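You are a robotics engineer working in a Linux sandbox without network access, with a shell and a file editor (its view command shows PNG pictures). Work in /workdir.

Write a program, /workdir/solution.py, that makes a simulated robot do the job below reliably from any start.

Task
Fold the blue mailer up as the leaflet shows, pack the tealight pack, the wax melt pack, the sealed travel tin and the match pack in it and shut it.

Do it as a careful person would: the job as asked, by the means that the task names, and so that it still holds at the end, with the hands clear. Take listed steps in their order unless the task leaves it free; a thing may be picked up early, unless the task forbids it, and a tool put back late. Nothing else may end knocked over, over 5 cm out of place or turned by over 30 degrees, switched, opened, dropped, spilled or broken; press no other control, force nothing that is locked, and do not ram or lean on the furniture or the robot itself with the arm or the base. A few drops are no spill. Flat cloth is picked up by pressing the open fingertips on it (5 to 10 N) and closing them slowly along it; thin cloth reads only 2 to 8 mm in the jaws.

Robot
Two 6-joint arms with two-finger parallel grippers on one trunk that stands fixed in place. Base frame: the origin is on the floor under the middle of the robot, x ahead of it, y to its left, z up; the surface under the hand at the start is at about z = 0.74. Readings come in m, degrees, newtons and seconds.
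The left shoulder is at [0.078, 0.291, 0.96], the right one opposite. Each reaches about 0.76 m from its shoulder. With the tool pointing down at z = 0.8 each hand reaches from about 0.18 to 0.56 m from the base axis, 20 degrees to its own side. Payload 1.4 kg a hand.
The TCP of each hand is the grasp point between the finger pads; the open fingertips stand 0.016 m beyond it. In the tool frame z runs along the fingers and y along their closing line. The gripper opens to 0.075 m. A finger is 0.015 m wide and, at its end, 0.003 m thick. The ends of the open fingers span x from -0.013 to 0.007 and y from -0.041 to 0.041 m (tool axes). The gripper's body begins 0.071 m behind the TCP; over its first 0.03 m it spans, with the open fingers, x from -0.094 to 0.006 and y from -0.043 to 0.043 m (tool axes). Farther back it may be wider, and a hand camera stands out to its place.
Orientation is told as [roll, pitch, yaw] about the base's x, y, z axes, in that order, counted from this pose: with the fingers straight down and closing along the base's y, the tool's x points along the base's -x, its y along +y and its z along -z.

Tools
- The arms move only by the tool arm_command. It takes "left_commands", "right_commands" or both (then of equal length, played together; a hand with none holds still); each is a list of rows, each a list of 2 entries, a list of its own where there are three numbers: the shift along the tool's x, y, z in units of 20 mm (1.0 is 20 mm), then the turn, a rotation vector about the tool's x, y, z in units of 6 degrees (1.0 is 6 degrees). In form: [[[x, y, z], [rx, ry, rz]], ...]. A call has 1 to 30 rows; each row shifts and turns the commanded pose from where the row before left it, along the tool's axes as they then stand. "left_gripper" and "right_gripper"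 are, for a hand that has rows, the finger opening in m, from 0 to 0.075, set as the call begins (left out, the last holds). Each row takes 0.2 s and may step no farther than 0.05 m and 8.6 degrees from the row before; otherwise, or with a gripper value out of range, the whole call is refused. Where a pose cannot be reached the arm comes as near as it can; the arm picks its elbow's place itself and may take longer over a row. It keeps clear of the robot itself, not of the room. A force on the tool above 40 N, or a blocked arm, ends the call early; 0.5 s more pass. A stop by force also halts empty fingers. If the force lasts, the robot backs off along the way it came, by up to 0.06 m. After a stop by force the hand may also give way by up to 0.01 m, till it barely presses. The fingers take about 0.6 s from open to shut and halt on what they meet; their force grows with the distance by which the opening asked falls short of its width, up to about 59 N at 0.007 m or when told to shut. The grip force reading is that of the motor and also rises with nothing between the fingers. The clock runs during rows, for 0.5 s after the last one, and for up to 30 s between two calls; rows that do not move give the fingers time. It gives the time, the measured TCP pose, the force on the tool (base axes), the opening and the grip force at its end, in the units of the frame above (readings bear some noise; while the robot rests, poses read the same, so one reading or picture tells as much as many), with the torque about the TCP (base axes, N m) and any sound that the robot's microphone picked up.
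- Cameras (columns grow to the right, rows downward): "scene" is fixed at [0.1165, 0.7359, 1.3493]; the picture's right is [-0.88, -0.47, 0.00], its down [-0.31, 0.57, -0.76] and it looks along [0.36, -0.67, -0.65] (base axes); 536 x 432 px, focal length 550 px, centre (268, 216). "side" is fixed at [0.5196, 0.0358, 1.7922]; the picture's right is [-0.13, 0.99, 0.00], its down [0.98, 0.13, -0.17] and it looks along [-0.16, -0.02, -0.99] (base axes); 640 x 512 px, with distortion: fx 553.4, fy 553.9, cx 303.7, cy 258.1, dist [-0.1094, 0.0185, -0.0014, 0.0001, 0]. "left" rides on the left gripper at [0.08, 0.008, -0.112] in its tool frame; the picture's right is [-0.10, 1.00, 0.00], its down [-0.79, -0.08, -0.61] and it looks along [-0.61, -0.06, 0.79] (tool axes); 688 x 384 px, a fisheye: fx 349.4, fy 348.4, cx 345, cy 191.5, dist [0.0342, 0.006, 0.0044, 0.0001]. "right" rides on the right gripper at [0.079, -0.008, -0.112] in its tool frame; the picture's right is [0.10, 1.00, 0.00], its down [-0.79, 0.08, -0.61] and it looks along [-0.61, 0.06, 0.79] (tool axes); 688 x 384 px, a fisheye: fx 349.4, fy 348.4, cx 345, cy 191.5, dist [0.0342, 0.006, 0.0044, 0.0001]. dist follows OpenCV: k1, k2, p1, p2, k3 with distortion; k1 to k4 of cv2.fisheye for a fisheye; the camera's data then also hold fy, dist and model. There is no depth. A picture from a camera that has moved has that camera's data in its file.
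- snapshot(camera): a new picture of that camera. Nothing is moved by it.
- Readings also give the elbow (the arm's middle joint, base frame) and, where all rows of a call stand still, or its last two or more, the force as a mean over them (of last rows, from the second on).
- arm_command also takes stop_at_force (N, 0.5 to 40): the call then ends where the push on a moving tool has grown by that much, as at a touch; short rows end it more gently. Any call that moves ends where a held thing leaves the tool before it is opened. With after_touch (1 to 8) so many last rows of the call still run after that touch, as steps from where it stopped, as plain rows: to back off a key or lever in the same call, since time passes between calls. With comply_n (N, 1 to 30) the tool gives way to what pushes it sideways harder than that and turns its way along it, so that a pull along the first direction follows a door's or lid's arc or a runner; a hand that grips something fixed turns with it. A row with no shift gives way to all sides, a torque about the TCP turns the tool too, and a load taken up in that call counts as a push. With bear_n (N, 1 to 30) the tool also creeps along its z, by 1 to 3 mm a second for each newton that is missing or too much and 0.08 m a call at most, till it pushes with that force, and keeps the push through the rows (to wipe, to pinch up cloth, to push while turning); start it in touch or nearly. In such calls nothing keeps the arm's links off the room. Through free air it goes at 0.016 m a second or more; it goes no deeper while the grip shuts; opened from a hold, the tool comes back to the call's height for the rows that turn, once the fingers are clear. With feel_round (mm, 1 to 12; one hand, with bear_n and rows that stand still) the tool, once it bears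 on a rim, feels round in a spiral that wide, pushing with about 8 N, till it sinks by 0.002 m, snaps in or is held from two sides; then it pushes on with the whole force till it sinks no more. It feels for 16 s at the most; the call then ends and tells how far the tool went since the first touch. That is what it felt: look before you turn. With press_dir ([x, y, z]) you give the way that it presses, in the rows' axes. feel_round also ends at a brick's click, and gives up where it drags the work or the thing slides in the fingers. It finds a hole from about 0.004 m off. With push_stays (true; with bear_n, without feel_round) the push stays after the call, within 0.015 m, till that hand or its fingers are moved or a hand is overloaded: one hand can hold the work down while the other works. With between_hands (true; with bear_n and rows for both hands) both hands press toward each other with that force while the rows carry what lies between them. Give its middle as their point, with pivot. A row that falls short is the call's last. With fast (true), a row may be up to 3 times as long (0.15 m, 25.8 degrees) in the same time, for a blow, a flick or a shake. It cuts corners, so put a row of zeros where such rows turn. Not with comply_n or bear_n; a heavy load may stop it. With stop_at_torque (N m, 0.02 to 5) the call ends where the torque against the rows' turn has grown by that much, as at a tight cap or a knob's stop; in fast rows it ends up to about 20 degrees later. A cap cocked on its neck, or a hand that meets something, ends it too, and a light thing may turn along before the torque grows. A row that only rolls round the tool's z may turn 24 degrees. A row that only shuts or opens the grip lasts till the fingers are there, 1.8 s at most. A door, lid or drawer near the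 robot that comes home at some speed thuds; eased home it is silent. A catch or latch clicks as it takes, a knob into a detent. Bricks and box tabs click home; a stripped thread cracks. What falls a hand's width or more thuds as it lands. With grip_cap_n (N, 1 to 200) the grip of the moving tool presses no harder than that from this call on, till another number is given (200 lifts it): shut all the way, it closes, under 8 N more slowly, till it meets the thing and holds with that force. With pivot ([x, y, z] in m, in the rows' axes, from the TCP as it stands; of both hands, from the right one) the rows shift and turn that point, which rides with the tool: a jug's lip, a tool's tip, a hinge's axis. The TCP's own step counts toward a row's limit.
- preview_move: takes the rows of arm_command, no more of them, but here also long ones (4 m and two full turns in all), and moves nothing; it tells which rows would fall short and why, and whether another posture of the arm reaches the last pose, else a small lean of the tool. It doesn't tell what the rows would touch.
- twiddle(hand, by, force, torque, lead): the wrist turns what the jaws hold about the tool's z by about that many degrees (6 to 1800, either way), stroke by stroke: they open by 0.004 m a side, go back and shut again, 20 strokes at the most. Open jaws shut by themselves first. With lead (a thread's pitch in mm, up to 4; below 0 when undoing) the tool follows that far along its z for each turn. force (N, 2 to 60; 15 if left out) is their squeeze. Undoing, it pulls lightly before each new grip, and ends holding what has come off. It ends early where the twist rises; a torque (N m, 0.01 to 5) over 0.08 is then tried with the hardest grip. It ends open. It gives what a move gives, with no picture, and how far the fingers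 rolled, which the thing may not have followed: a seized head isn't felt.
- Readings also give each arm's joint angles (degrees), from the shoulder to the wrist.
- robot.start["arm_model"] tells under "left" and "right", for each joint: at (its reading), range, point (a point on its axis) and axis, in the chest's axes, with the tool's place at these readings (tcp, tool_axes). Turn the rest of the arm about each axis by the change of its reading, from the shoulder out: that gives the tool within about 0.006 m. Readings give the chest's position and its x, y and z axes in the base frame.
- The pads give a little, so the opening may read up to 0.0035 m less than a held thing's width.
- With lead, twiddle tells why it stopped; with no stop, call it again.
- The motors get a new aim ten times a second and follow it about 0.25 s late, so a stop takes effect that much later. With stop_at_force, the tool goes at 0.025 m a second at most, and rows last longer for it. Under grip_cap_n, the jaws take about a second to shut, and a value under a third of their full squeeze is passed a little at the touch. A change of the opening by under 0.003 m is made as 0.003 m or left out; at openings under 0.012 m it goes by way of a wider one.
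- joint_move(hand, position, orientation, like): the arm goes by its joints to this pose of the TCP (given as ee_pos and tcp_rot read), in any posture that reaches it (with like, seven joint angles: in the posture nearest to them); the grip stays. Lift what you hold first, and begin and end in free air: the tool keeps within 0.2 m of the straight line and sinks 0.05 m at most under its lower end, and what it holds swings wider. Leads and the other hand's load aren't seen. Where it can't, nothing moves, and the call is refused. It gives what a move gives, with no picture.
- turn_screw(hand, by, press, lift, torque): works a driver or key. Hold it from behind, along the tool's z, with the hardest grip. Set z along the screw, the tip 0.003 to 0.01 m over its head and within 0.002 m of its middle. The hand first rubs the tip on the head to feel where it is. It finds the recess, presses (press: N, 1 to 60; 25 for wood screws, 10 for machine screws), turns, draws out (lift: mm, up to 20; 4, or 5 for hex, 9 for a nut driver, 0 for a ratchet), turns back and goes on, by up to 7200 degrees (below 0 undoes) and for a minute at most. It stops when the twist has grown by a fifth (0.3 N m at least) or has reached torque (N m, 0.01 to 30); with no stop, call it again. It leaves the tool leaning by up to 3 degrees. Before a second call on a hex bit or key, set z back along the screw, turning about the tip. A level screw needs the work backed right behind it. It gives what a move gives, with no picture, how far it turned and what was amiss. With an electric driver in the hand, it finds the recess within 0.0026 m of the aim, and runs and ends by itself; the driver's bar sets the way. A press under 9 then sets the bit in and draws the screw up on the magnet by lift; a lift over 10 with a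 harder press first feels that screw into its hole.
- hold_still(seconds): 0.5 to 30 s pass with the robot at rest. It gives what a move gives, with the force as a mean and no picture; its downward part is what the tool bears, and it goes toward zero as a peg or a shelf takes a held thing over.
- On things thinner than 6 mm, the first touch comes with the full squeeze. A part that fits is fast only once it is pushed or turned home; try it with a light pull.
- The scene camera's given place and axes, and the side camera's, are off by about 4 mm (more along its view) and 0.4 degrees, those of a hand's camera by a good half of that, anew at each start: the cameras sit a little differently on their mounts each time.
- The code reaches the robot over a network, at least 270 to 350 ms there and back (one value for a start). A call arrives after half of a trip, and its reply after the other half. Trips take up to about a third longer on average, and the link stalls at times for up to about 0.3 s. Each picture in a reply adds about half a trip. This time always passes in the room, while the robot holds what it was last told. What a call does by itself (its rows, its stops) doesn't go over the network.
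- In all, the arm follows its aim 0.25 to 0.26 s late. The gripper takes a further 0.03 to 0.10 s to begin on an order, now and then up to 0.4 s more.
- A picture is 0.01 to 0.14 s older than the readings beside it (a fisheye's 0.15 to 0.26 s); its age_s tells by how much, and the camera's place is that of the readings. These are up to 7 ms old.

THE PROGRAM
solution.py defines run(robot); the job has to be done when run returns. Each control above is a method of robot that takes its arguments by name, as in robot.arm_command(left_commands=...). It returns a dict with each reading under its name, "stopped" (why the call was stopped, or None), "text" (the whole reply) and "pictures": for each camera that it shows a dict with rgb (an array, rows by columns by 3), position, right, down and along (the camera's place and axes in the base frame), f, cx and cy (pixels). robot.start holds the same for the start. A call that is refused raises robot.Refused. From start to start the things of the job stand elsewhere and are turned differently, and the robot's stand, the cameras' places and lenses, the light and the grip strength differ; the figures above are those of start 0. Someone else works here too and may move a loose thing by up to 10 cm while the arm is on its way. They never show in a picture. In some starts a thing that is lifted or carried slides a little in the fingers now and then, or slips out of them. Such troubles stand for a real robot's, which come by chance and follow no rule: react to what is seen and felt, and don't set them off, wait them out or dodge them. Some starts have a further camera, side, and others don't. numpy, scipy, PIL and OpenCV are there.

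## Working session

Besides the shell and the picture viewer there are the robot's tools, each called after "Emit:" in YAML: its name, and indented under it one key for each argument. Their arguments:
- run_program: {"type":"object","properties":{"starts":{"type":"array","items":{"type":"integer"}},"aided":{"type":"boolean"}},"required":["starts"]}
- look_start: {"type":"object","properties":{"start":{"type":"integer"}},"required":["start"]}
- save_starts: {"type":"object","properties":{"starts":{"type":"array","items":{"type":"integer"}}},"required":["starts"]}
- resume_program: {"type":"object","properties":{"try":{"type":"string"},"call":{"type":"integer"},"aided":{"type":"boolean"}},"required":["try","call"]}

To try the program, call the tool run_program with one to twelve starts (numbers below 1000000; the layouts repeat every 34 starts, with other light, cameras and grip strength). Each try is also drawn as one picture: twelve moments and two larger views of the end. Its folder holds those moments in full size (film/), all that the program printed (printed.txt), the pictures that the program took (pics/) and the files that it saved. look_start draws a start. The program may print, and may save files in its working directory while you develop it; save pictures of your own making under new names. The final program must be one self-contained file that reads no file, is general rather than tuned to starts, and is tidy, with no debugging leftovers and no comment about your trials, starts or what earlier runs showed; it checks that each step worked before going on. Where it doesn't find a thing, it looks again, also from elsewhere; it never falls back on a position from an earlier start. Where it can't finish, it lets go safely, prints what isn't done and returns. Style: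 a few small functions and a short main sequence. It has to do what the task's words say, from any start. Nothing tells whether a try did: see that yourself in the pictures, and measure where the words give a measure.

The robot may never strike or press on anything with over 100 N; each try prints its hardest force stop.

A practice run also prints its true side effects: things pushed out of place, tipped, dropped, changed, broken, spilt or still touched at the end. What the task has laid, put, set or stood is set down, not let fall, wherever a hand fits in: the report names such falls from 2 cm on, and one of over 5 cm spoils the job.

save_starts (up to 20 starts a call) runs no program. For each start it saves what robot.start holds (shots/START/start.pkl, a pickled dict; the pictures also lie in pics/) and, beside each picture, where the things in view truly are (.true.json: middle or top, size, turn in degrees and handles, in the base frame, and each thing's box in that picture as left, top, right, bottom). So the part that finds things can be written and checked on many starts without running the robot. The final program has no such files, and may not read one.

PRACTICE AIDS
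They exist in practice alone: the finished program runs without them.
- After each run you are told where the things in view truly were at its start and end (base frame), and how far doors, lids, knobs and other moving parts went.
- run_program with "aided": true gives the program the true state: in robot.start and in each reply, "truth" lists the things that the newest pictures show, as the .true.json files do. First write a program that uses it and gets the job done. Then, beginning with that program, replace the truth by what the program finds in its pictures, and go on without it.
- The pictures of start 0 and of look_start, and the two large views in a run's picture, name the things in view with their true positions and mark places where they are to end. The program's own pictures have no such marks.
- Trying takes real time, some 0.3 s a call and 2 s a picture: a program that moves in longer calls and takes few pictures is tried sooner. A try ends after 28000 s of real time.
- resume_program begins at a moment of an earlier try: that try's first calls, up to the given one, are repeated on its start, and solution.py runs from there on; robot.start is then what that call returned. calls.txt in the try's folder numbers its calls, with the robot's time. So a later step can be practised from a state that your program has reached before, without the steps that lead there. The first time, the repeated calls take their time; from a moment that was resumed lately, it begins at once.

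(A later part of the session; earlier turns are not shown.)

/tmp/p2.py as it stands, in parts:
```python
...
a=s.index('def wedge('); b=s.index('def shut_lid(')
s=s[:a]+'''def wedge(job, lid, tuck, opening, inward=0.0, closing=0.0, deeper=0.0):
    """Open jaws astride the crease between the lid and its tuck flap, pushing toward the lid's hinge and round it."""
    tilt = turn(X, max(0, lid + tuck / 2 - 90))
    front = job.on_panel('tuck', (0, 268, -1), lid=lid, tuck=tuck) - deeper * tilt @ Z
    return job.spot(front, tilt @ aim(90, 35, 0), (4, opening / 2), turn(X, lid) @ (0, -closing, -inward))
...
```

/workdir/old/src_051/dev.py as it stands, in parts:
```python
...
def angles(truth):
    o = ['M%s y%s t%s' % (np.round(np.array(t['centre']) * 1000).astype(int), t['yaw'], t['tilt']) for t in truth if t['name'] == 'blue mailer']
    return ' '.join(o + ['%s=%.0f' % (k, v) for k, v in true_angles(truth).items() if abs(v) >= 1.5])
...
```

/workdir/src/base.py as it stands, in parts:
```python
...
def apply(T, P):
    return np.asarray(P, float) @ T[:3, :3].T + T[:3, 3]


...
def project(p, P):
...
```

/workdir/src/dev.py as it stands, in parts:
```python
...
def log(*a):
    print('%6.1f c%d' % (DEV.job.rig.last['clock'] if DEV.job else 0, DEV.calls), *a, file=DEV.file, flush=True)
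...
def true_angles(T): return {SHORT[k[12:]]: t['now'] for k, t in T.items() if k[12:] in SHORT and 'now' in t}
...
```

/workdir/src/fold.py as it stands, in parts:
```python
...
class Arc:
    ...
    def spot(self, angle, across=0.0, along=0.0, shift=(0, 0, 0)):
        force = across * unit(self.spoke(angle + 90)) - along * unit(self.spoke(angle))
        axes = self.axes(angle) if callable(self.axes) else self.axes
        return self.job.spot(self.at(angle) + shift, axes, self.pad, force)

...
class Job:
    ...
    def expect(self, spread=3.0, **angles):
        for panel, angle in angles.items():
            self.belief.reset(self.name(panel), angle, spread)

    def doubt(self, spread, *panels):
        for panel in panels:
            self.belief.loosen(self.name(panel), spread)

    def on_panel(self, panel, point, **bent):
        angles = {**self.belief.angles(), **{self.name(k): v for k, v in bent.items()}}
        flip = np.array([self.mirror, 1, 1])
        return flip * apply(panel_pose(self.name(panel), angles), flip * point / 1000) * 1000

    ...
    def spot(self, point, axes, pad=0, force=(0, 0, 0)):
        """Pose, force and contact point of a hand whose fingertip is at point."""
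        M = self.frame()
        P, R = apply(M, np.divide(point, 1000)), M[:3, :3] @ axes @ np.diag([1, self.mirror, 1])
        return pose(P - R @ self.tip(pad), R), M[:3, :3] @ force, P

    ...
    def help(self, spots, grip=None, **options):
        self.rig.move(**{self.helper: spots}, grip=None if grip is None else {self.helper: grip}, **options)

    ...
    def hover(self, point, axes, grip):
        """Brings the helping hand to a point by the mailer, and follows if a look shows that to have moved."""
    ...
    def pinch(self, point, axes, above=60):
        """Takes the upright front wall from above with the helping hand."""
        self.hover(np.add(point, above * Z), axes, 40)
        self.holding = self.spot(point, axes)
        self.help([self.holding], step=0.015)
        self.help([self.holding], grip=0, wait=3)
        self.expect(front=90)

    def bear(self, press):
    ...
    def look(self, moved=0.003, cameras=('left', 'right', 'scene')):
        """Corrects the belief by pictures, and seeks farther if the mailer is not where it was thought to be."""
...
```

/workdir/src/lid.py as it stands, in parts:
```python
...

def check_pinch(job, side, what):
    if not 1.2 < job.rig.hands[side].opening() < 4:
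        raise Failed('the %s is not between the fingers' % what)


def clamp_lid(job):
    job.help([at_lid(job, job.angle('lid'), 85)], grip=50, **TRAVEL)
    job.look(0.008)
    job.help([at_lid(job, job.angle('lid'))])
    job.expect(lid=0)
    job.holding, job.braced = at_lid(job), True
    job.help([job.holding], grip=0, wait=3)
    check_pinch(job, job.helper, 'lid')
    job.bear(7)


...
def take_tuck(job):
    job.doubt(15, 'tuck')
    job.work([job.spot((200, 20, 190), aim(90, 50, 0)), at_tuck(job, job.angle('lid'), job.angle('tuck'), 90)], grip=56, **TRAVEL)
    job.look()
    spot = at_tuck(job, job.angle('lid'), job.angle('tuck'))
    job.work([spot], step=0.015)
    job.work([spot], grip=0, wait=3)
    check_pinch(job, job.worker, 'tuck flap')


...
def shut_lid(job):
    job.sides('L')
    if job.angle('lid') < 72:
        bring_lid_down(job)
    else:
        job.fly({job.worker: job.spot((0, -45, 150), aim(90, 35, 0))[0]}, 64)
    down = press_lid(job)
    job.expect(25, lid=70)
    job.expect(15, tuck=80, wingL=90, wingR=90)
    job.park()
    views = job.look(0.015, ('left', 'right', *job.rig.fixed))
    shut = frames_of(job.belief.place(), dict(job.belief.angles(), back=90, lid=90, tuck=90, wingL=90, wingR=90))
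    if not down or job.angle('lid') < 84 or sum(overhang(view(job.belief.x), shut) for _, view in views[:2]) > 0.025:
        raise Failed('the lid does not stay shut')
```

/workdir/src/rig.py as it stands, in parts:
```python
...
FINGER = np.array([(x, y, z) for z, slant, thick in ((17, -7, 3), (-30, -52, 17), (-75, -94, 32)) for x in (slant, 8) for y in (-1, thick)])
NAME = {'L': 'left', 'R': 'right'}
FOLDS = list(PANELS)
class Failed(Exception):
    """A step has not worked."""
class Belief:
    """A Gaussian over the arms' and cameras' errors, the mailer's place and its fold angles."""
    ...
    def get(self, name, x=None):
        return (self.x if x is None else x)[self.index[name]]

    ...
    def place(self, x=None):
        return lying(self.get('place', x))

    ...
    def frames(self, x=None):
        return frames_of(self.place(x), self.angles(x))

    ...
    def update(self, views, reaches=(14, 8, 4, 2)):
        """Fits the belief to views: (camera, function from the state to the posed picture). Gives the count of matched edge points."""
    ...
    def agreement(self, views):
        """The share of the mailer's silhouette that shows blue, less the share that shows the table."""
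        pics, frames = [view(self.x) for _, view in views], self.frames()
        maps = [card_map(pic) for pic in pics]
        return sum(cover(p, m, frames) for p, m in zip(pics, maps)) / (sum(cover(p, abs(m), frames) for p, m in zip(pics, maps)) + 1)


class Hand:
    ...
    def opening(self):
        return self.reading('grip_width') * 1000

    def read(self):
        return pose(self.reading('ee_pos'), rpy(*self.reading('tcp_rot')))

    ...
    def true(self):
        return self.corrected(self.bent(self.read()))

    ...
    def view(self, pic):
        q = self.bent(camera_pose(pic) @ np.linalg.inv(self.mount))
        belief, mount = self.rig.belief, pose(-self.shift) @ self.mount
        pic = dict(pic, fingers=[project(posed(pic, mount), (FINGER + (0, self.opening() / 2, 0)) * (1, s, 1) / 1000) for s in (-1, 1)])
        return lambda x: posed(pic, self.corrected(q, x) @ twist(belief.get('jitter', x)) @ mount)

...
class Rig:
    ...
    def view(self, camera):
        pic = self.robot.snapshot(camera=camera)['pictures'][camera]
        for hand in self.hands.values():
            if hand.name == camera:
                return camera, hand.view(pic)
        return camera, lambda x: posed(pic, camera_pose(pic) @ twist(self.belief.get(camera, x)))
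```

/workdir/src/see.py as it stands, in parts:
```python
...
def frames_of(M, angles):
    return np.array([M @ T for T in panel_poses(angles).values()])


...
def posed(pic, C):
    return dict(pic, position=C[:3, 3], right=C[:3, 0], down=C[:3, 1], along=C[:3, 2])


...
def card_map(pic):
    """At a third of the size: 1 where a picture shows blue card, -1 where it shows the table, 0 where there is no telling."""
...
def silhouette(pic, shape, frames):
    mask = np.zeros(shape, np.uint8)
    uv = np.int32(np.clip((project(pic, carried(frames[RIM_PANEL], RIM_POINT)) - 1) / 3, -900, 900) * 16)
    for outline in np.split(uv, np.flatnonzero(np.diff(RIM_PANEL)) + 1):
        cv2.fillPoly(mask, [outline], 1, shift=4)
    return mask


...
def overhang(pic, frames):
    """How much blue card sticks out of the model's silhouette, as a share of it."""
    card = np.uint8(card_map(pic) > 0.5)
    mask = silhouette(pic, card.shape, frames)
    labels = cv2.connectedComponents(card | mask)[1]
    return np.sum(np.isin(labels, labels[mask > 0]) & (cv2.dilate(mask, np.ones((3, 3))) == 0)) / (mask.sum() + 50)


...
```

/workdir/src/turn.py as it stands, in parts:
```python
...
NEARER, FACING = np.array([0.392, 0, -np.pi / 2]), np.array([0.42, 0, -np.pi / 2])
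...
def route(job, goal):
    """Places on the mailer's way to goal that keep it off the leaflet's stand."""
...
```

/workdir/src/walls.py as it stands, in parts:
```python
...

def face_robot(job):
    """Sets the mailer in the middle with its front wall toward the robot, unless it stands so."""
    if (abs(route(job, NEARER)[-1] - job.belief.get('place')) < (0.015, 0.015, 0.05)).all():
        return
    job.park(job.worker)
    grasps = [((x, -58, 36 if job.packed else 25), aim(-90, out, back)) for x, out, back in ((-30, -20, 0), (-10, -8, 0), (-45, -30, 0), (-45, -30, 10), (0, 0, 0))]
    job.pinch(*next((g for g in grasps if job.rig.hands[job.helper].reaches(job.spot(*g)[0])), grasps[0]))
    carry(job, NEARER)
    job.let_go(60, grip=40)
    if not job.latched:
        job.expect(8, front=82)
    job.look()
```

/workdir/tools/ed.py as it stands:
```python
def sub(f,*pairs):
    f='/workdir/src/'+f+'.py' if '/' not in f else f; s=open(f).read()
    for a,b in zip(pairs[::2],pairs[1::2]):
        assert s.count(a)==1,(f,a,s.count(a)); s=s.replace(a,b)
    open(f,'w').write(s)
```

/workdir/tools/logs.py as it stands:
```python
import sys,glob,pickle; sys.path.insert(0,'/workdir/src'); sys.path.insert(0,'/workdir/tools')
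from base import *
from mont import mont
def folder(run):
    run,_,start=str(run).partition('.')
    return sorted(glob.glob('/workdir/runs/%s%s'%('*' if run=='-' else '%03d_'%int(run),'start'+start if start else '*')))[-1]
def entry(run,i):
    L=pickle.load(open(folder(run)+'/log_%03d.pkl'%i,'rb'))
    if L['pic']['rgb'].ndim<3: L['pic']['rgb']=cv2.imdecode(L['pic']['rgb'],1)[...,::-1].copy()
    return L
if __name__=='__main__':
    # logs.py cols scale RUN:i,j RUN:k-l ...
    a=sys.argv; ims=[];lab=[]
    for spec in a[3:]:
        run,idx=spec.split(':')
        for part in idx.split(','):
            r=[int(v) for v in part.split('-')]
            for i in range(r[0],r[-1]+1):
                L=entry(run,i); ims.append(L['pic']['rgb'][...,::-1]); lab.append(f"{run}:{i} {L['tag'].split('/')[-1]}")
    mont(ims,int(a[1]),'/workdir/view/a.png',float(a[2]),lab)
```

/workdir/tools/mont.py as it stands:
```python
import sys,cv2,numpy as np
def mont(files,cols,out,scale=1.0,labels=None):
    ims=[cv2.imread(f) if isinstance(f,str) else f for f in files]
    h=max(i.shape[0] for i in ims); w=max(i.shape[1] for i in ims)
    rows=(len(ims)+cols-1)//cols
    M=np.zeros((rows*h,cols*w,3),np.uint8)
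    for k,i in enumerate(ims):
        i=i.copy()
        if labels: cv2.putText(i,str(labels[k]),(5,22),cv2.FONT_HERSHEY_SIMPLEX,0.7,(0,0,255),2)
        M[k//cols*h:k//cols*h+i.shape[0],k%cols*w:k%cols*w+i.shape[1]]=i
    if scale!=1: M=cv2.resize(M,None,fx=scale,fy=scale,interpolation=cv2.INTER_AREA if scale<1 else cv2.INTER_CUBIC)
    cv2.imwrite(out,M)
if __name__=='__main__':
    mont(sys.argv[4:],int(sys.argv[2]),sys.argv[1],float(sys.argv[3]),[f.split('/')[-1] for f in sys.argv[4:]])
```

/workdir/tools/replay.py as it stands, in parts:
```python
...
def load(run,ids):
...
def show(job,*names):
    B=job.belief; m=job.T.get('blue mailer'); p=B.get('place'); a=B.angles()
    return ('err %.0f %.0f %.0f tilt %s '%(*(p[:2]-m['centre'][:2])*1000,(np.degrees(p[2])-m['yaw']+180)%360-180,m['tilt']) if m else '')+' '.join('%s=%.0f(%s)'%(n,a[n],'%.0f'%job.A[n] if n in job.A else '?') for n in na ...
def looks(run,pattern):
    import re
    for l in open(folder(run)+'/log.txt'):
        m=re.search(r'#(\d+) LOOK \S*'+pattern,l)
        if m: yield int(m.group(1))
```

```bash
cd /workdir; cat > /tmp/oh.py <<'E'
import sys,glob,re; sys.path.insert(0,'/workdir/src'); sys.path.insert(0,'/workdir/tools')
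from main import *
from logs import entry, folder
import dev
def shut_frames(B): return frames_of(B.place(), dict(B.angles(), back=90, lid=90, tuck=90, wingL=90, wingR=90))
for f in sorted(glob.glob('/workdir/runs/0[67][1489]_start*/log.txt')):
    t=open(f).read()
    if '===== shut_lid' not in t: continue
    t=t[t.index('===== shut_lid'):]
    run=re.search(r'(\d+)_start(\d+)',f); run='%d.%s'%(int(run[1]),run[2])
    for m in re.finditer(r'#(\d+) (LOOK attempt/regain|PEEK end)',t):
        n=int(m[1]); o=[]; tr={}
        for i in range(n-3,n+1):
            try: L=entry(run,i)
            except Exception: continue
            tr.update(dev.true_angles({x['name']:x for x in L['truth'] or []}))
            if L['cam'] in ('left','right') and L['tag'].split('/')[-1] in ('regain','peek'):
                B=Belief(); B.x=L['x']
                if len(B.x)!=len(Belief().x): continue
                o.append(overhang(L['pic'],shut_frames(B)))
        if o: print(run,m[2][:9],'lid',tr.get('lid'),'tuck',tr.get('tuck'),'overhang %.3f'%sum(o),np.round(o,3))
E
python3 /tmp/oh.py 2>&1 | tail -70
```

```text
68.11 PEEK end lid None tuck -26.5 overhang 0.076 [0.043 0.033]
68.2 PEEK end lid 91.0 tuck 88.6 overhang 0.000 [0. 0.]
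68.26 PEEK end lid 91.0 tuck None overhang 0.000 [0. 0.]
68.3 PEEK end lid 91.0 tuck 88.6 overhang 0.000 [0. 0.]
68.6 LOOK atte lid None tuck None overhang 0.378 [0.206 0.172]
68.6 PEEK end lid 91.0 tuck 88.6 overhang 0.000 [0. 0.]
68.7 LOOK atte lid None tuck -21.4 overhang 0.109 [0.053 0.056]
68.7 LOOK atte lid None tuck None overhang 1.634 [0.819 0.815]
68.7 LOOK atte lid None tuck None overhang 1.623 [0.817 0.806]
68.8 PEEK end lid None tuck -15.3 overhang 0.089 [0.051 0.038]
68.9 PEEK end lid 91.1 tuck 88.5 overhang 0.000 [0. 0.]
69.1 PEEK end lid 91.1 tuck 88.5 overhang 0.000 [0. 0.]
69.15 PEEK end lid 91.1 tuck 88.5 overhang 0.000 [0. 0.]
69.19 PEEK end lid 91.0 tuck 88.5 overhang 0.000 [0. 0.]
69.20 PEEK end lid 91.0 tuck 88.6 overhang 0.000 [0. 0.]
69.21 PEEK end lid 91.1 tuck 88.5 overhang 0.000 [0. 0.]
69.22 LOOK atte lid None tuck 99.7 overhang 0.012 [0.008 0.004]
69.22 LOOK atte lid None tuck 99.1 overhang 0.011 [0.006 0.004]
69.22 LOOK atte lid None tuck 98.6 overhang 0.010 [0.007 0.004]
69.23 PEEK end lid 91.0 tuck None overhang 0.000 [0. 0.]
69.25 PEEK end lid 91.1 tuck 88.5 overhang 0.000 [0. 0.]
69.27 PEEK end lid 91.1 tuck 88.4 overhang 0.000 [0. 0.]
69.28 PEEK end lid 91.0 tuck 88.6 overhang 0.000 [0. 0.]
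69.7 PEEK end lid 91.0 tuck None overhang 0.000 [0. 0.]
71.0 PEEK end lid 91.0 tuck None overhang 0.000 [0. 0.]
71.10 PEEK end lid 91.0 tuck 88.5 overhang 0.000 [0. 0.]
71.14 PEEK end lid 91.0 tuck 88.6 overhang 0.000 [0. 0.]
71.16 PEEK end lid 91.1 tuck None overhang 0.000 [0. 0.]
71.17 PEEK end lid 91.1 tuck 88.5 overhang 0.000 [0. 0.]
71.24 PEEK end lid 91.1 tuck None overhang 0.000 [0. 0.]
71.29 PEEK end lid 91.1 tuck 88.5 overhang 0.000 [0. 0.]
71.30 PEEK end lid 91.0 tuck None overhang 0.000 [0. 0.]
71.31 PEEK end lid 91.1 tuck 88.4 overhang 0.000 [0. 0.]
71.32 PEEK end lid 91.1 tuck 88.5 overhang 0.000 [0. 0.]
71.33 PEEK end lid 91.1 tuck 88.5 overhang 0.000 [0. 0.]
74.40 LOOK atte lid 91.0 tuck 88.6 overhang 0.000 [0. 0.]
74.40 PEEK end lid 91.5 tuck 88.0 overhang 0.000 [0. 0.]
74.44 PEEK end lid 91.1 tuck None overhang 0.000 [0. 0.]
74.45 PEEK end lid 91.2 tuck 88.4 overhang 0.000 [0. 0.]
74.46 PEEK end lid 91.1 tuck 88.5 overhang 0.000 [0. 0.]
74.47 PEEK end lid 91.0 tuck 88.5 overhang 0.000 [0. 0.]
74.48 PEEK end lid 91.1 tuck 88.5 overhang 0.000 [0. 0.]
74.49 PEEK end lid 91.2 tuck 88.4 overhang 0.000 [0. 0.]
74.50 PEEK end lid 91.0 tuck 88.6 overhang 0.000 [0. 0.]
74.52 PEEK end lid 91.0 tuck 88.6 overhang 0.000 [0. 0.]
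74.53 PEEK end lid 91.0 tuck None overhang 0.000 [0. 0.]
74.54 PEEK end lid 91.0 tuck 88.5 overhang 0.000 [0. 0.]
74.55 PEEK end lid 91.1 tuck 88.5 overhang 0.000 [0. 0.]
78.61 PEEK end lid 91.0 tuck 88.6 overhang 0.000 [0. 0.]
78.68 PEEK end lid 91.1 tuck 88.5 overhang 0.000 [0. 0.]
78.69 PEEK end lid 91.2 tuck 88.4 overhang 0.000 [0. 0.]
78.70 PEEK end lid 91.0 tuck 88.6 overhang 0.000 [0. 0.]
78.71 PEEK end lid 91.1 tuck None overhang 0.000 [0. 0.]
78.72 LOOK atte lid 81.1 tuck 97.4 overhang 0.000 [0. 0.]
78.72 LOOK atte lid 91.5 tuck 88.0 overhang 0.000 [0. 0.]
78.72 PEEK end lid 91.5 tuck 88.0 overhang 0.000 [0. 0.]
78.73 PEEK end lid 91.0 tuck 88.5 overhang 0.000 [0. 0.]
78.74 PEEK end lid 91.0 tuck 88.6 overhang 0.000 [0. 0.]
78.75 PEEK end lid 91.1 tuck 88.5 overhang 0.000 [0. 0.]
78.77 PEEK end lid 91.0 tuck 88.6 overhang 0.000 [0. 0.]
78.78 PEEK end lid 91.1 tuck None overhang 0.000 [0. 0.]
```

```bash
cd /workdir; cat tools/replay.py; cat /tmp/lk.py | head -50
```

```text
"""Offline replay of a look: job=load(run, ids); job.look(); show(job)"""
import sys,glob,pickle; sys.path.insert(0,'/workdir/src'); sys.path.insert(0,'/workdir/tools')
from main import *
from logs import entry,folder
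SHORT = {'front wall': 'front', 'back wall': 'back', 'lid': 'lid', 'tuck flap': 'tuck'}
for _s, _n in (('L', 'left'), ('R', 'right')):
    for _k, _v in {'front ear': 'fear', 'back ear': 'bear', 'outer wall': 'outer', 'wall top': 'top', 'inner wall': 'inner', 'lid wing': 'wing'}.items(): SHORT[_n + ' ' + _k] = _v + _s
def upgrade(x, cov):
    if len(x) < len(Belief().x):
        x, cov = np.insert(x, 3, 0), np.insert(np.insert(cov, 3, 0, 0), 3, 0, 1); cov[3, 3] = 0.0025
    return x, cov
def load(run,ids):
    E=[entry(run,i) for i in ids]; S=pickle.load(open(sorted(glob.glob(folder(run)+'/state_*_c*.pkl'))[0],'rb'))
    rig=Rig.__new__(Rig); rig.belief=Belief(); rig.belief.x,rig.belief.cov=upgrade(E[0]['x'].copy(),E[0]['cov'].copy()); rig.hands={}; rig.fixed=S['fixed']
    for h,(cmd,mount,shift,kin) in S['H'].items():
        H=rig.hands[h]=Hand.__new__(Hand); H.rig,H.name,H.mount,H.shift=rig,NAME[h],mount,shift; H.kin=Kin.__new__(Kin); H.kin.__dict__.update(kin)
    V={}
    for L in E:
        c=L['cam']; pic=dict(L['raw'],rgb=L['pic']['rgb'])
        if L['q'] is None: V[c]=(lambda pic,c:lambda x:posed(pic,camera_pose(pic)@twist(rig.belief.get(c,x))))(pic,c)
        else:
            H=rig.hands[c[0].upper()]; pic['fingers']=L['pic']['fingers']
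            V[c]=(lambda pic,H,q:lambda x:posed(pic,H.corrected(q,x)@twist(rig.belief.get('jitter',x))@pose(-H.shift)@H.mount))(pic,H,L['q'])
    rig.view=lambda c:(c,V[c]); job=Job(rig); job.cams=tuple(V); T={}
    for L in E: T.update({t['name']:t for t in L['truth'] or []})
    job.T=T; job.A={SHORT[k[12:]]:t['now'] for k,t in T.items() if k[12:] in SHORT and 'now' in t}; return job
def show(job,*names):
    B=job.belief; m=job.T.get('blue mailer'); p=B.get('place'); a=B.angles()
    return ('err %.0f %.0f %.0f tilt %s '%(*(p[:2]-m['centre'][:2])*1000,(np.degrees(p[2])-m['yaw']+180)%360-180,m['tilt']) if m else '')+' '.join('%s=%.0f(%s)'%(n,a[n],'%.0f'%job.A[n] if n in job.A else '?') for n in names)
def looks(run,pattern):
    import re
    for l in open(folder(run)+'/log.txt'):
        m=re.search(r'#(\d+) LOOK \S*'+pattern,l)
        if m: yield int(m.group(1))
import sys,pickle,json; sys.path.insert(0,'/workdir/src')
from items import *
class R: pass
r=R(); r.start=pickle.load(open('/workdir/shots/0/start.pkl','rb'))
rig=Rig(r)
P={n:[] for n in ITEMS}
import glob
for k in range(34):
    T={}
    for f in glob.glob(f'/workdir/shots/{k}/pics/*.true.json'):
        d=json.load(open(f)); d=d if isinstance(d,list) else d.get('things',d)
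        for t in d: T[t['name']]=t
    for n in ITEMS:
        if n in T: P[n].append(T[n]['centre'])
for n in P: a=np.array(P[n]); print(n,len(a),a.min(0),a.max(0))
L=np.array(P['tealight pack']+P['wax melt pack']); Rr=np.array(P[TIN]+P['match pack'])
for x,y,z,p in [(0.33,0.27,0.92,12),(0.3,0.27,0.93,8),(0.3,0.28,0.94,5),(0.45,0.27,0.92,0),(0.45,0.27,0.92,-5),(0.33,0.42,0.91,10),(0.26,0.16,0.91,20),(0.5,0.4,0.91,-8),(0.42,0.1,0.92,0),(0.42,0.1,0.92,-8)]:
    o=[]
    for s,A in (('L',L),('R',Rr)):
        H=rig.hands[s]; T=pose([x,-SIGN[s]*y,z],turn(Y,p)@DOWN); pic=posed(r.start['pictures'][H.name],T@H.mount); uv=project(pic,A)
        o+=[round(H.kin.ik(T)[1]),H.reaches(T),round(((uv>(40,40))&(uv<(650,290))).all(1).mean(),2)]
    print(x,y,z,p,o)
```

```bash
cd /workdir; cat > /tmp/l9.py <<'E'
import sys,glob,re; sys.path.insert(0,'/workdir/tools')
from replay import *
runs=sys.argv[1:]
for run in runs:
    for n in looks(run,'shut_lid n'):
        ids=[i for i in range(n-3,n+1) if entry(run,i)['tag'].endswith('shut_lid')]
        o='%s #%d %d:'%(run,n,len(ids))
        for lid,s,moved in ((70,25,0.015),(88,10,0.015),(88,6,0.015)):
            job=load(run,ids); job.expect(s,lid=lid)
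            try: v=job.look(moved,job.cams); o+=' | %s ag%.2f'%(show(job,'lid').split(' ')[-1],job.belief.agreement(v))
            except Failed: o+=' | fail'
        print(o,flush=True)
E
(python3 /tmp/l9.py 78.72 74.40 69.22 69.27 78.68 78.69 78.74 > /tmp/l9a.txt 2>&1 &  python3 /tmp/l9.py 74.44 74.50 74.53 69.19 69.7 69.28 78.71 78.78 78.61 78.77 74.55 > /tmp/l9b.txt 2>&1; wait); cat /tmp/l9a.txt /tmp/l9b.txt
```

```text
78.72 #156 4: | lid=76(81) ag0.90 | lid=93(81) ag0.97 | lid=83(81) ag0.96
78.72 #165 4: | lid=73(92) ag0.89 | lid=85(92) ag0.97 | lid=95(92) ag0.98
78.72 #174 4: | lid=85(92) ag0.96 | lid=96(92) ag0.97 | lid=91(92) ag0.97
74.40 #152 4: | lid=79(91) ag0.91 | lid=93(91) ag0.96 | lid=88(91) ag0.95
74.40 #161 4: | lid=85(92) ag0.97 | lid=90(92) ag0.97 | lid=90(92) ag0.97
69.22 #150 4: | lid=80(?) ag0.95 | lid=80(?) ag0.95 | lid=80(?) ag0.95
69.22 #159 4: | lid=77(?) ag0.95 | lid=77(?) ag0.95 | lid=77(?) ag0.95
69.22 #168 4: | lid=78(?) ag0.94 | lid=78(?) ag0.94 | lid=83(?) ag0.94
69.22 #177 4: | lid=78(?) ag0.94 | lid=78(?) ag0.94 | lid=78(?) ag0.91
69.27 #165 4: | lid=85(91) ag0.95 | lid=93(91) ag0.97 | lid=87(91) ag0.96
78.68 #150 4: | lid=105(91) ag0.78 | lid=91(91) ag0.78 | lid=90(91) ag0.78
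78.69 #160 4: | lid=88(91) ag0.95 | lid=88(91) ag0.95 | lid=87(91) ag0.95
78.74 #152 4: | lid=90(91) ag0.95 | lid=90(91) ag0.95 | lid=90(91) ag0.95
74.44 #150 4: | lid=87(91) ag0.96 | lid=92(91) ag0.96 | lid=88(91) ag0.96
74.50 #149 4: | lid=89(91) ag0.96 | lid=89(91) ag0.96 | lid=89(91) ag0.96
74.53 #159 4: | lid=88(91) ag0.95 | lid=88(91) ag0.95 | lid=88(91) ag0.95
69.19 #159 4: | lid=87(91) ag0.95 | lid=87(91) ag0.95 | lid=89(91) ag0.96
69.7 #163 4: | lid=88(91) ag0.96 | lid=89(91) ag0.96 | lid=88(91) ag0.96
69.28 #161 4: | lid=89(91) ag0.96 | lid=89(91) ag0.96 | lid=87(91) ag0.95
78.71 #148 4: | lid=92(91) ag0.96 | lid=87(91) ag0.96 | lid=87(91) ag0.96
78.78 #141 4: | lid=93(91) ag0.97 | lid=93(91) ag0.97 | lid=93(91) ag0.97
78.61 #158 4: | lid=104(91) ag0.95 | lid=93(91) ag0.95 | lid=87(91) ag0.95
78.77 #145 4: | lid=106(91) ag0.97 | lid=95(91) ag0.97 | lid=91(91) ag0.97
74.55 #142 4: | lid=108(91) ag0.97 | lid=94(91) ag0.97 | lid=86(91) ag0.97
```

```bash
cd /workdir; for f in runs/0{74,78}_start*/log.txt; do grep -h "LOOK" $f | awk -v f=$(echo $f | cut -c6-16) '{for(i=1;i<=NF;i++) if ($i ~ /^ag0/ && substr($i,3)+0<0.88) print f, $3, $5, $(i-1), $i}'; done; python3 tools/logs.py 2 1 78.68:147-150
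```

```text
078_start68 #56 pinch/hover n548 ag0.84
078_start68 #122 attempt/pack_items n341 ag0.76
078_start68 #125 fold_flaps/clamp_lid n250 ag0.72
078_start68 #150 attempt/shut_lid n577 ag0.78
```

View /workdir/view/a.png

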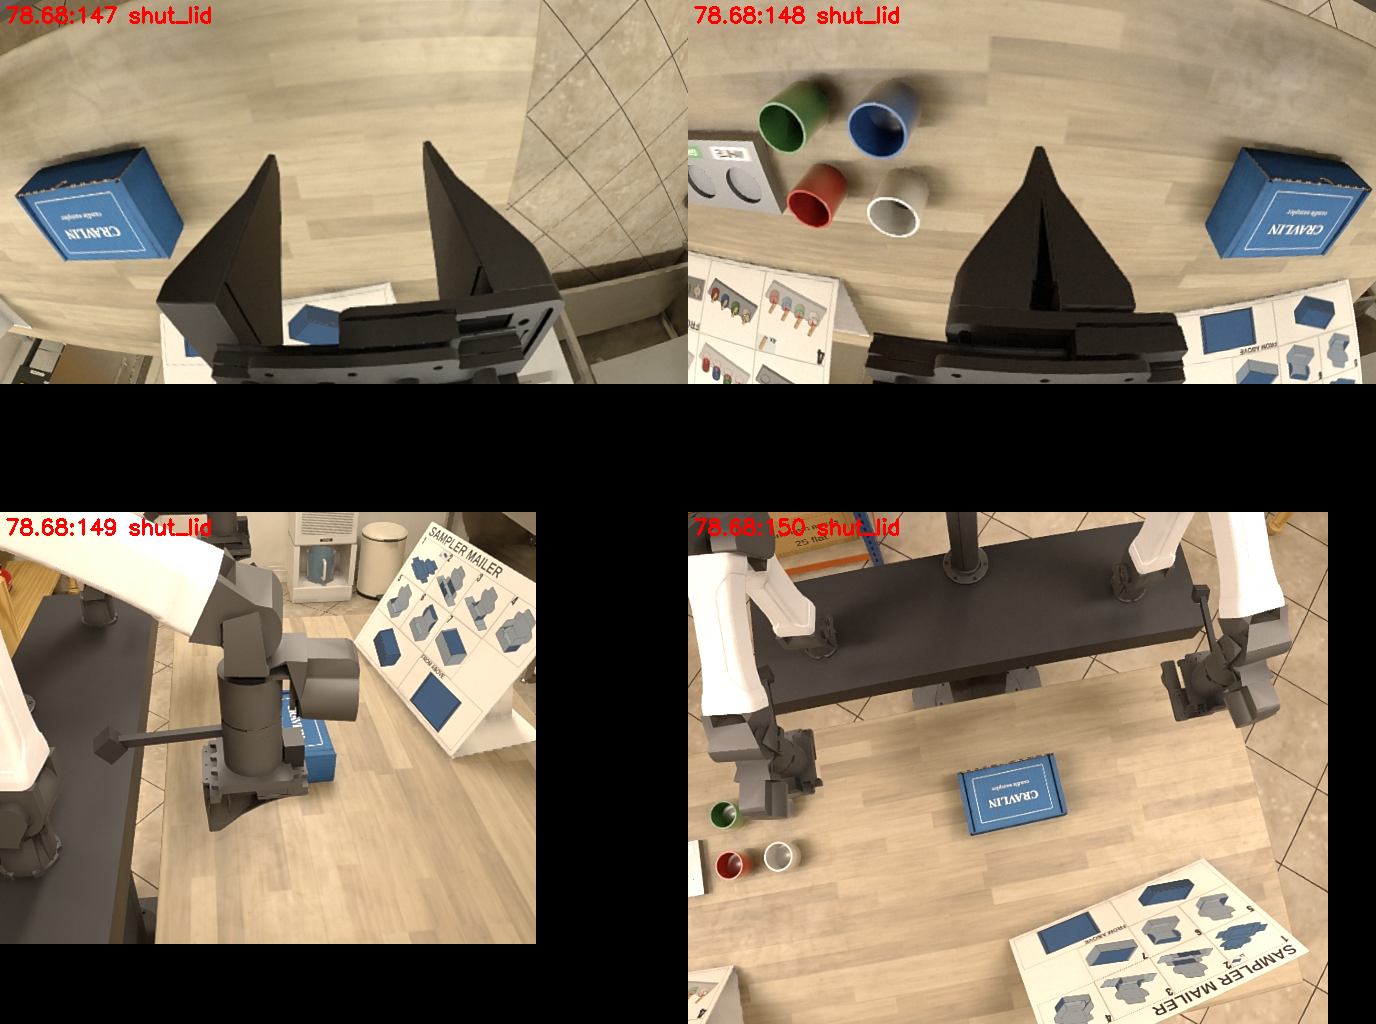

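```bash
cd /workdir; cat > /tmp/cm.py <<'E'
import sys; sys.path.insert(0,'/workdir/tools')
from replay import *
from mont import mont
ims=[];lab=[]
for run,n in (('78.68',56),('78.68',122),('78.68',125)):
    job=load(run,range(n-2,n+1)); v=job.look(0.008,job.cams)
    for c,view in v:
        p=view(job.belief.x); m=card_map(p); s=silhouette(p,m.shape,job.belief.frames())
        im=p['rgb'][...,::-1].copy(); M=cv2.resize(m*s,im.shape[1::-1],interpolation=cv2.INTER_NEAREST)
        im[M<-0.5]=(0,0,255); ims.append(im); lab.append('%s %d +%d -%d'%(c,n,(m*s)[m>0].sum(),-(m*s)[m<0].sum()))
mont(ims,3,'/workdir/view/a.png',0.7,lab)
E
python3 /tmp/cm.py
```

```text
(no output)
```

View /workdir/view/a.png

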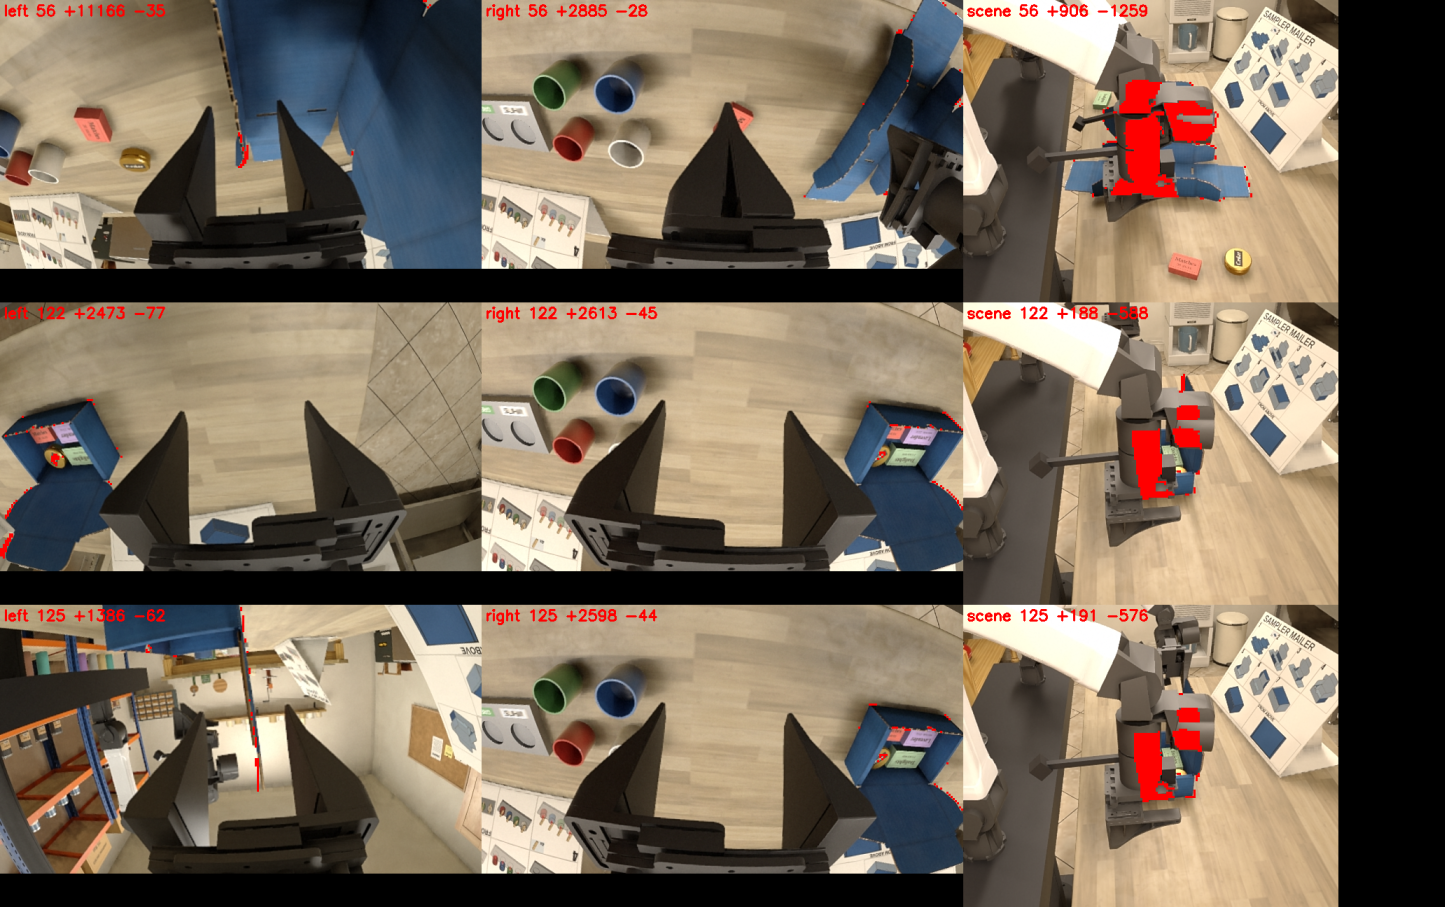

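```bash
cd /workdir; cat src/base.py | sed -n 1,100p; grep -n "fingers'" src/*.py tools/*.py; cat tools/ed.py
```

```text
import re
from contextlib import suppress
from itertools import product

import numpy as np
import cv2
from scipy.optimize import least_squares
from scipy.spatial.transform import Rotation as Rot

DOWN = np.diag([-1.0, 1.0, -1.0])


def unit(v):
    v = np.asarray(v, float)
    return v / np.linalg.norm(v)


def turn(axis, degrees):
    return cv2.Rodrigues(unit(axis) * np.radians(degrees))[0]


def pose(p, R=np.eye(3)):
    T = np.eye(4)
    T[:3, :3], T[:3, 3] = R, p
    return T


def apply(T, P):
    return np.asarray(P, float) @ T[:3, :3].T + T[:3, 3]


def rpy(r, p, y):
    return Rot.from_euler('xyz', [r, p, y], degrees=True).as_matrix() @ DOWN


def rotvec(R):
    return Rot.from_matrix(R).as_rotvec()


def blend(A, B, s):
    w = rotvec(A[:3, :3].T @ B[:3, :3])
    return pose(A[:3, 3] + s * (B[:3, 3] - A[:3, 3]), A[:3, :3] @ Rot.from_rotvec(s * w).as_matrix())


def apart(A, B):
    return np.linalg.norm(A[:3, 3] - B[:3, 3]), np.degrees(np.linalg.norm(rotvec(A[:3, :3].T @ B[:3, :3])))


class Kin:
    def __init__(self, model, chest):
        use = [0, 1, 3, 4, 5, 6]
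        self.at = np.radians(np.array(model['at'])[use])
        self.lo, self.hi = np.radians(np.array(model['range'])[use]).T
        self.point = np.array(model['point'])[use] + chest
        self.axis = np.array([unit(a) for a in np.array(model['axis'])[use]])
        R = Rot.from_matrix(np.array(model['tool_axes']).T).as_matrix()
        self.tool = pose(np.array(model['tcp']) + chest, R)
        self.K = [np.cross(np.eye(3), a) for a in self.axis]

    def fk(self, q):
        R, t, pts, axes = np.eye(3), np.zeros(3), [], []
        for K, a, p, d in zip(self.K, self.axis, self.point, q - self.at):
            pts.append(R @ p + t)
            axes.append(R @ a)
            J = np.eye(3) + np.sin(d) * K + (1 - np.cos(d)) * K @ K
            t, R = t + R @ (p - J @ p), R @ J
        return pose(t, R) @ self.tool, np.array(pts), np.array(axes)

    def jac(self, q):
        T, pts, axes = self.fk(q)
        return T, np.vstack([np.cross(axes, T[:3, 3] - pts).T, axes.T])

    def ik(self, T, q=None):
        q = self.at.copy() if q is None else q.copy()
        for _ in range(60):
            F, J = self.jac(q)
            e = np.r_[T[:3, 3] - F[:3, 3], cv2.Rodrigues(T[:3, :3] @ F[:3, :3].T)[0].ravel()]
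            if np.abs(e).max() < 2e-5:
                return q, np.degrees(min((q - self.lo).min(), (self.hi - q).min()))
            d = J.T @ np.linalg.solve(J @ J.T + 1e-4 * np.eye(6), e)
            q = np.clip(q + d * min(1, 0.4 / np.abs(d).max()), self.lo - 0.7, self.hi + 0.7)
        return q, -99.0


def project(p, P):
    d = np.asarray(P, float) - np.asarray(p['position'])
    x, y, z = d @ np.asarray(p['right']), d @ np.asarray(p['down']), d @ np.asarray(p['along'])
    if p.get('model') == 'fisheye':
        r = np.hypot(x, y) + 1e-12
        t, k = np.arctan2(r, z), p['dist']
        t = t * (1 + k[0] * t ** 2 + k[1] * t ** 4 + k[2] * t ** 6 + k[3] * t ** 8)
        u, v = x / r * t, y / r * t
    else:
        u, v = x / z, y / z
        if 'dist' in p:
            k1, k2, p1, p2, k3 = p['dist']
            r2 = u * u + v * v
            g = 1 + k1 * r2 + k2 * r2 ** 2 + k3 * r2 ** 3
            u, v = u * g + 2 * p1 * u * v + p2 * (r2 + 2 * u * u), v * g + p1 * (r2 + 2 * v * v) + 2 * p2 * u * v
    return np.stack([p['cx'] + p['f'] * u, p['cy'] + p.get('fy', p['f']) * v], -1)
src/lid.py:20:        raise Failed('the %s is not between the fingers' % what)
src/see.py:155:    for finger in pic.get('fingers', ()):
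tools/replay.py:22:            H=rig.hands[c[0].upper()]; pic['fingers']=L['pic']['fingers']
def sub(f,*pairs):
    f='/workdir/src/'+f+'.py' if '/' not in f else f; s=open(f).read()
    for a,b in zip(pairs[::2],pairs[1::2]):
        assert s.count(a)==1,(f,a,s.count(a)); s=s.replace(a,b)
    open(f,'w').write(s)
```

```bash
cd /workdir; cp -r src old/src_078; cat > /tmp/e.py <<'E'
import sys; sys.path.insert(0,'/workdir/tools')
from ed import sub
sub('see',"""    for finger in pic.get('fingers', ()):
        cv2.fillConvexPoly(other, cv2.convexHull(np.int32(finger)), 0)""","""    for part in pic.get('robot', ()):
        cv2.fillConvexPoly(other, cv2.convexHull(np.int32(np.clip(part, -9000, 9000))), 0)""")
sub('rig',"pic = dict(pic, fingers=[","pic = dict(pic, robot=[",
"NAME = {'L'","BULK = np.array([(x, y, z) for z, half in ((17, 45), (-60, 100), (-280, 100)) for x in (-half, half) for y in (-half, half)]) / 1000\nNAME = {'L'",
"""        return camera, lambda x: posed(pic, camera_pose""","""        pic = dict(pic, robot=[project(pic, apply(hand.true(), BULK)) for hand in self.hands.values()])
        return camera, lambda x: posed(pic, camera_pose""")
sub('fold','''        """Takes the upright front wall from above with the helping hand."""
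        self.hover(np.add(point, above * Z), axes, 40)
        self.holding = self.spot(point, axes)
        self.help([self.holding], step=0.015)
        self.help([self.holding], grip=0, wait=3)
        self.expect(front=90)
''','''        """Takes the front wall from above with the helping hand, whose jaws open the wider the farther it leans out."""
        self.hover(np.add(point, above * Z), axes, 40)
        lean = np.clip(6 * self.rig.mishaps - 60 - self.on_panel('front', (0, -116, 0))[1], 0, 34)
        self.help([self.spot(np.add(point, (0, -lean / 2, up)), axes) for up in (above, 0)], grip=40 + lean, step=0.015)
        self.holding = self.spot(point, axes)
        self.help([self.holding], grip=0, wait=3)
        self.check_pinch(self.helper, 'front')
        self.expect(front=90)

    def check_pinch(self, side, panel):
        if not 1.2 < self.rig.hands[side].opening() < 4:
            self.doubt(10, panel)
            raise Failed('the %s is not between the fingers' % panel)
''')
sub('lid','''def check_pinch(job, side, what):
    if not 1.2 < job.rig.hands[side].opening() < 4:
        raise Failed('the %s is not between the fingers' % what)


''','',"check_pinch(job, job.helper, 'lid')","job.check_pinch(job.helper, 'lid')","check_pinch(job, job.worker, 'tuck flap')","job.check_pinch(job.worker, 'tuck')",
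"    job.expect(25, lid=70)\n","    job.expect(6, lid=88) if down else job.expect(25, lid=70)\n")
sub('walls','''def face_robot(job):
    """Sets the mailer in the middle with its front wall toward the robot, unless it stands so."""
    if (abs(route(job, NEARER)[-1] - job.belief.get('place')) < (0.015, 0.015, 0.05)).all():
        return
''','''def faces_robot(job, slack=1):
    return (abs(route(job, NEARER)[-1] - job.belief.get('place')) < slack * np.array([0.015, 0.015, 0.05])).all()


def face_robot(job):
    """Sets the mailer in the middle with its front wall toward the robot, unless it stands so."""
    if faces_robot(job):
        return
''','''        job.expect(8, front=82)
    job.look()
''','''        job.expect(8, front=82)
    job.look()
    if not faces_robot(job, 4):
        raise Failed('the mailer does not turn toward the robot')
''')
sub('/workdir/tools/replay.py',"pic['fingers']=L['pic']['fingers']","pic['robot']=L['pic'].get('fingers') or L['pic']['robot']",
"        if L['q'] is None: V[c]","        if L['q'] is None: pic['robot']=[project(pic,apply(T,BULK)) for T in L['true'].values()]\n        if L['q'] is None: V[c]")
E
python3 /tmp/e.py; grep -h "LOOK.*face_robot" runs/07[48]_start*/log.txt | grep -o " at [0-9]* [-0-9]* [-0-9]*" | awk '{printf "%s,%s,%s  ",$2,$3,($4+720)%360}'; echo
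sed -i 's/im\[M<-0.5\]=(0,0,255);/im[M<-0.5]=(0,0,255); [cv2.polylines(im:=np.ascontiguousarray(im),[cv2.convexHull(np.int32(q))],True,(0,255,0)) for q in p["robot"]];/' /tmp/cm.py; python3 /tmp/cm.py
```

```text
398,-0,270  400,1,271  396,1,269  397,-1,270  397,-3,270  395,-2,270  394,2,269  395,-1,271  398,1,270  395,-3,270  398,2,271  397,-1,271  392,3,270  394,3,270  397,1,271  397,-0,270  395,4,270  398,3,271  396,3,269  394,-0,270  397,-1,269  397,-2,270  394,2,270  401,5,271  397,2,269  395,-1,270  395,-0,270  398,-3,270  397,1,271  398,1,270  396,1,271  395,-2,270  396,4,271  412,-51,223  408,-46,222  407,-45,222  407,-45,222  395,1,269  398,-5,269  
```

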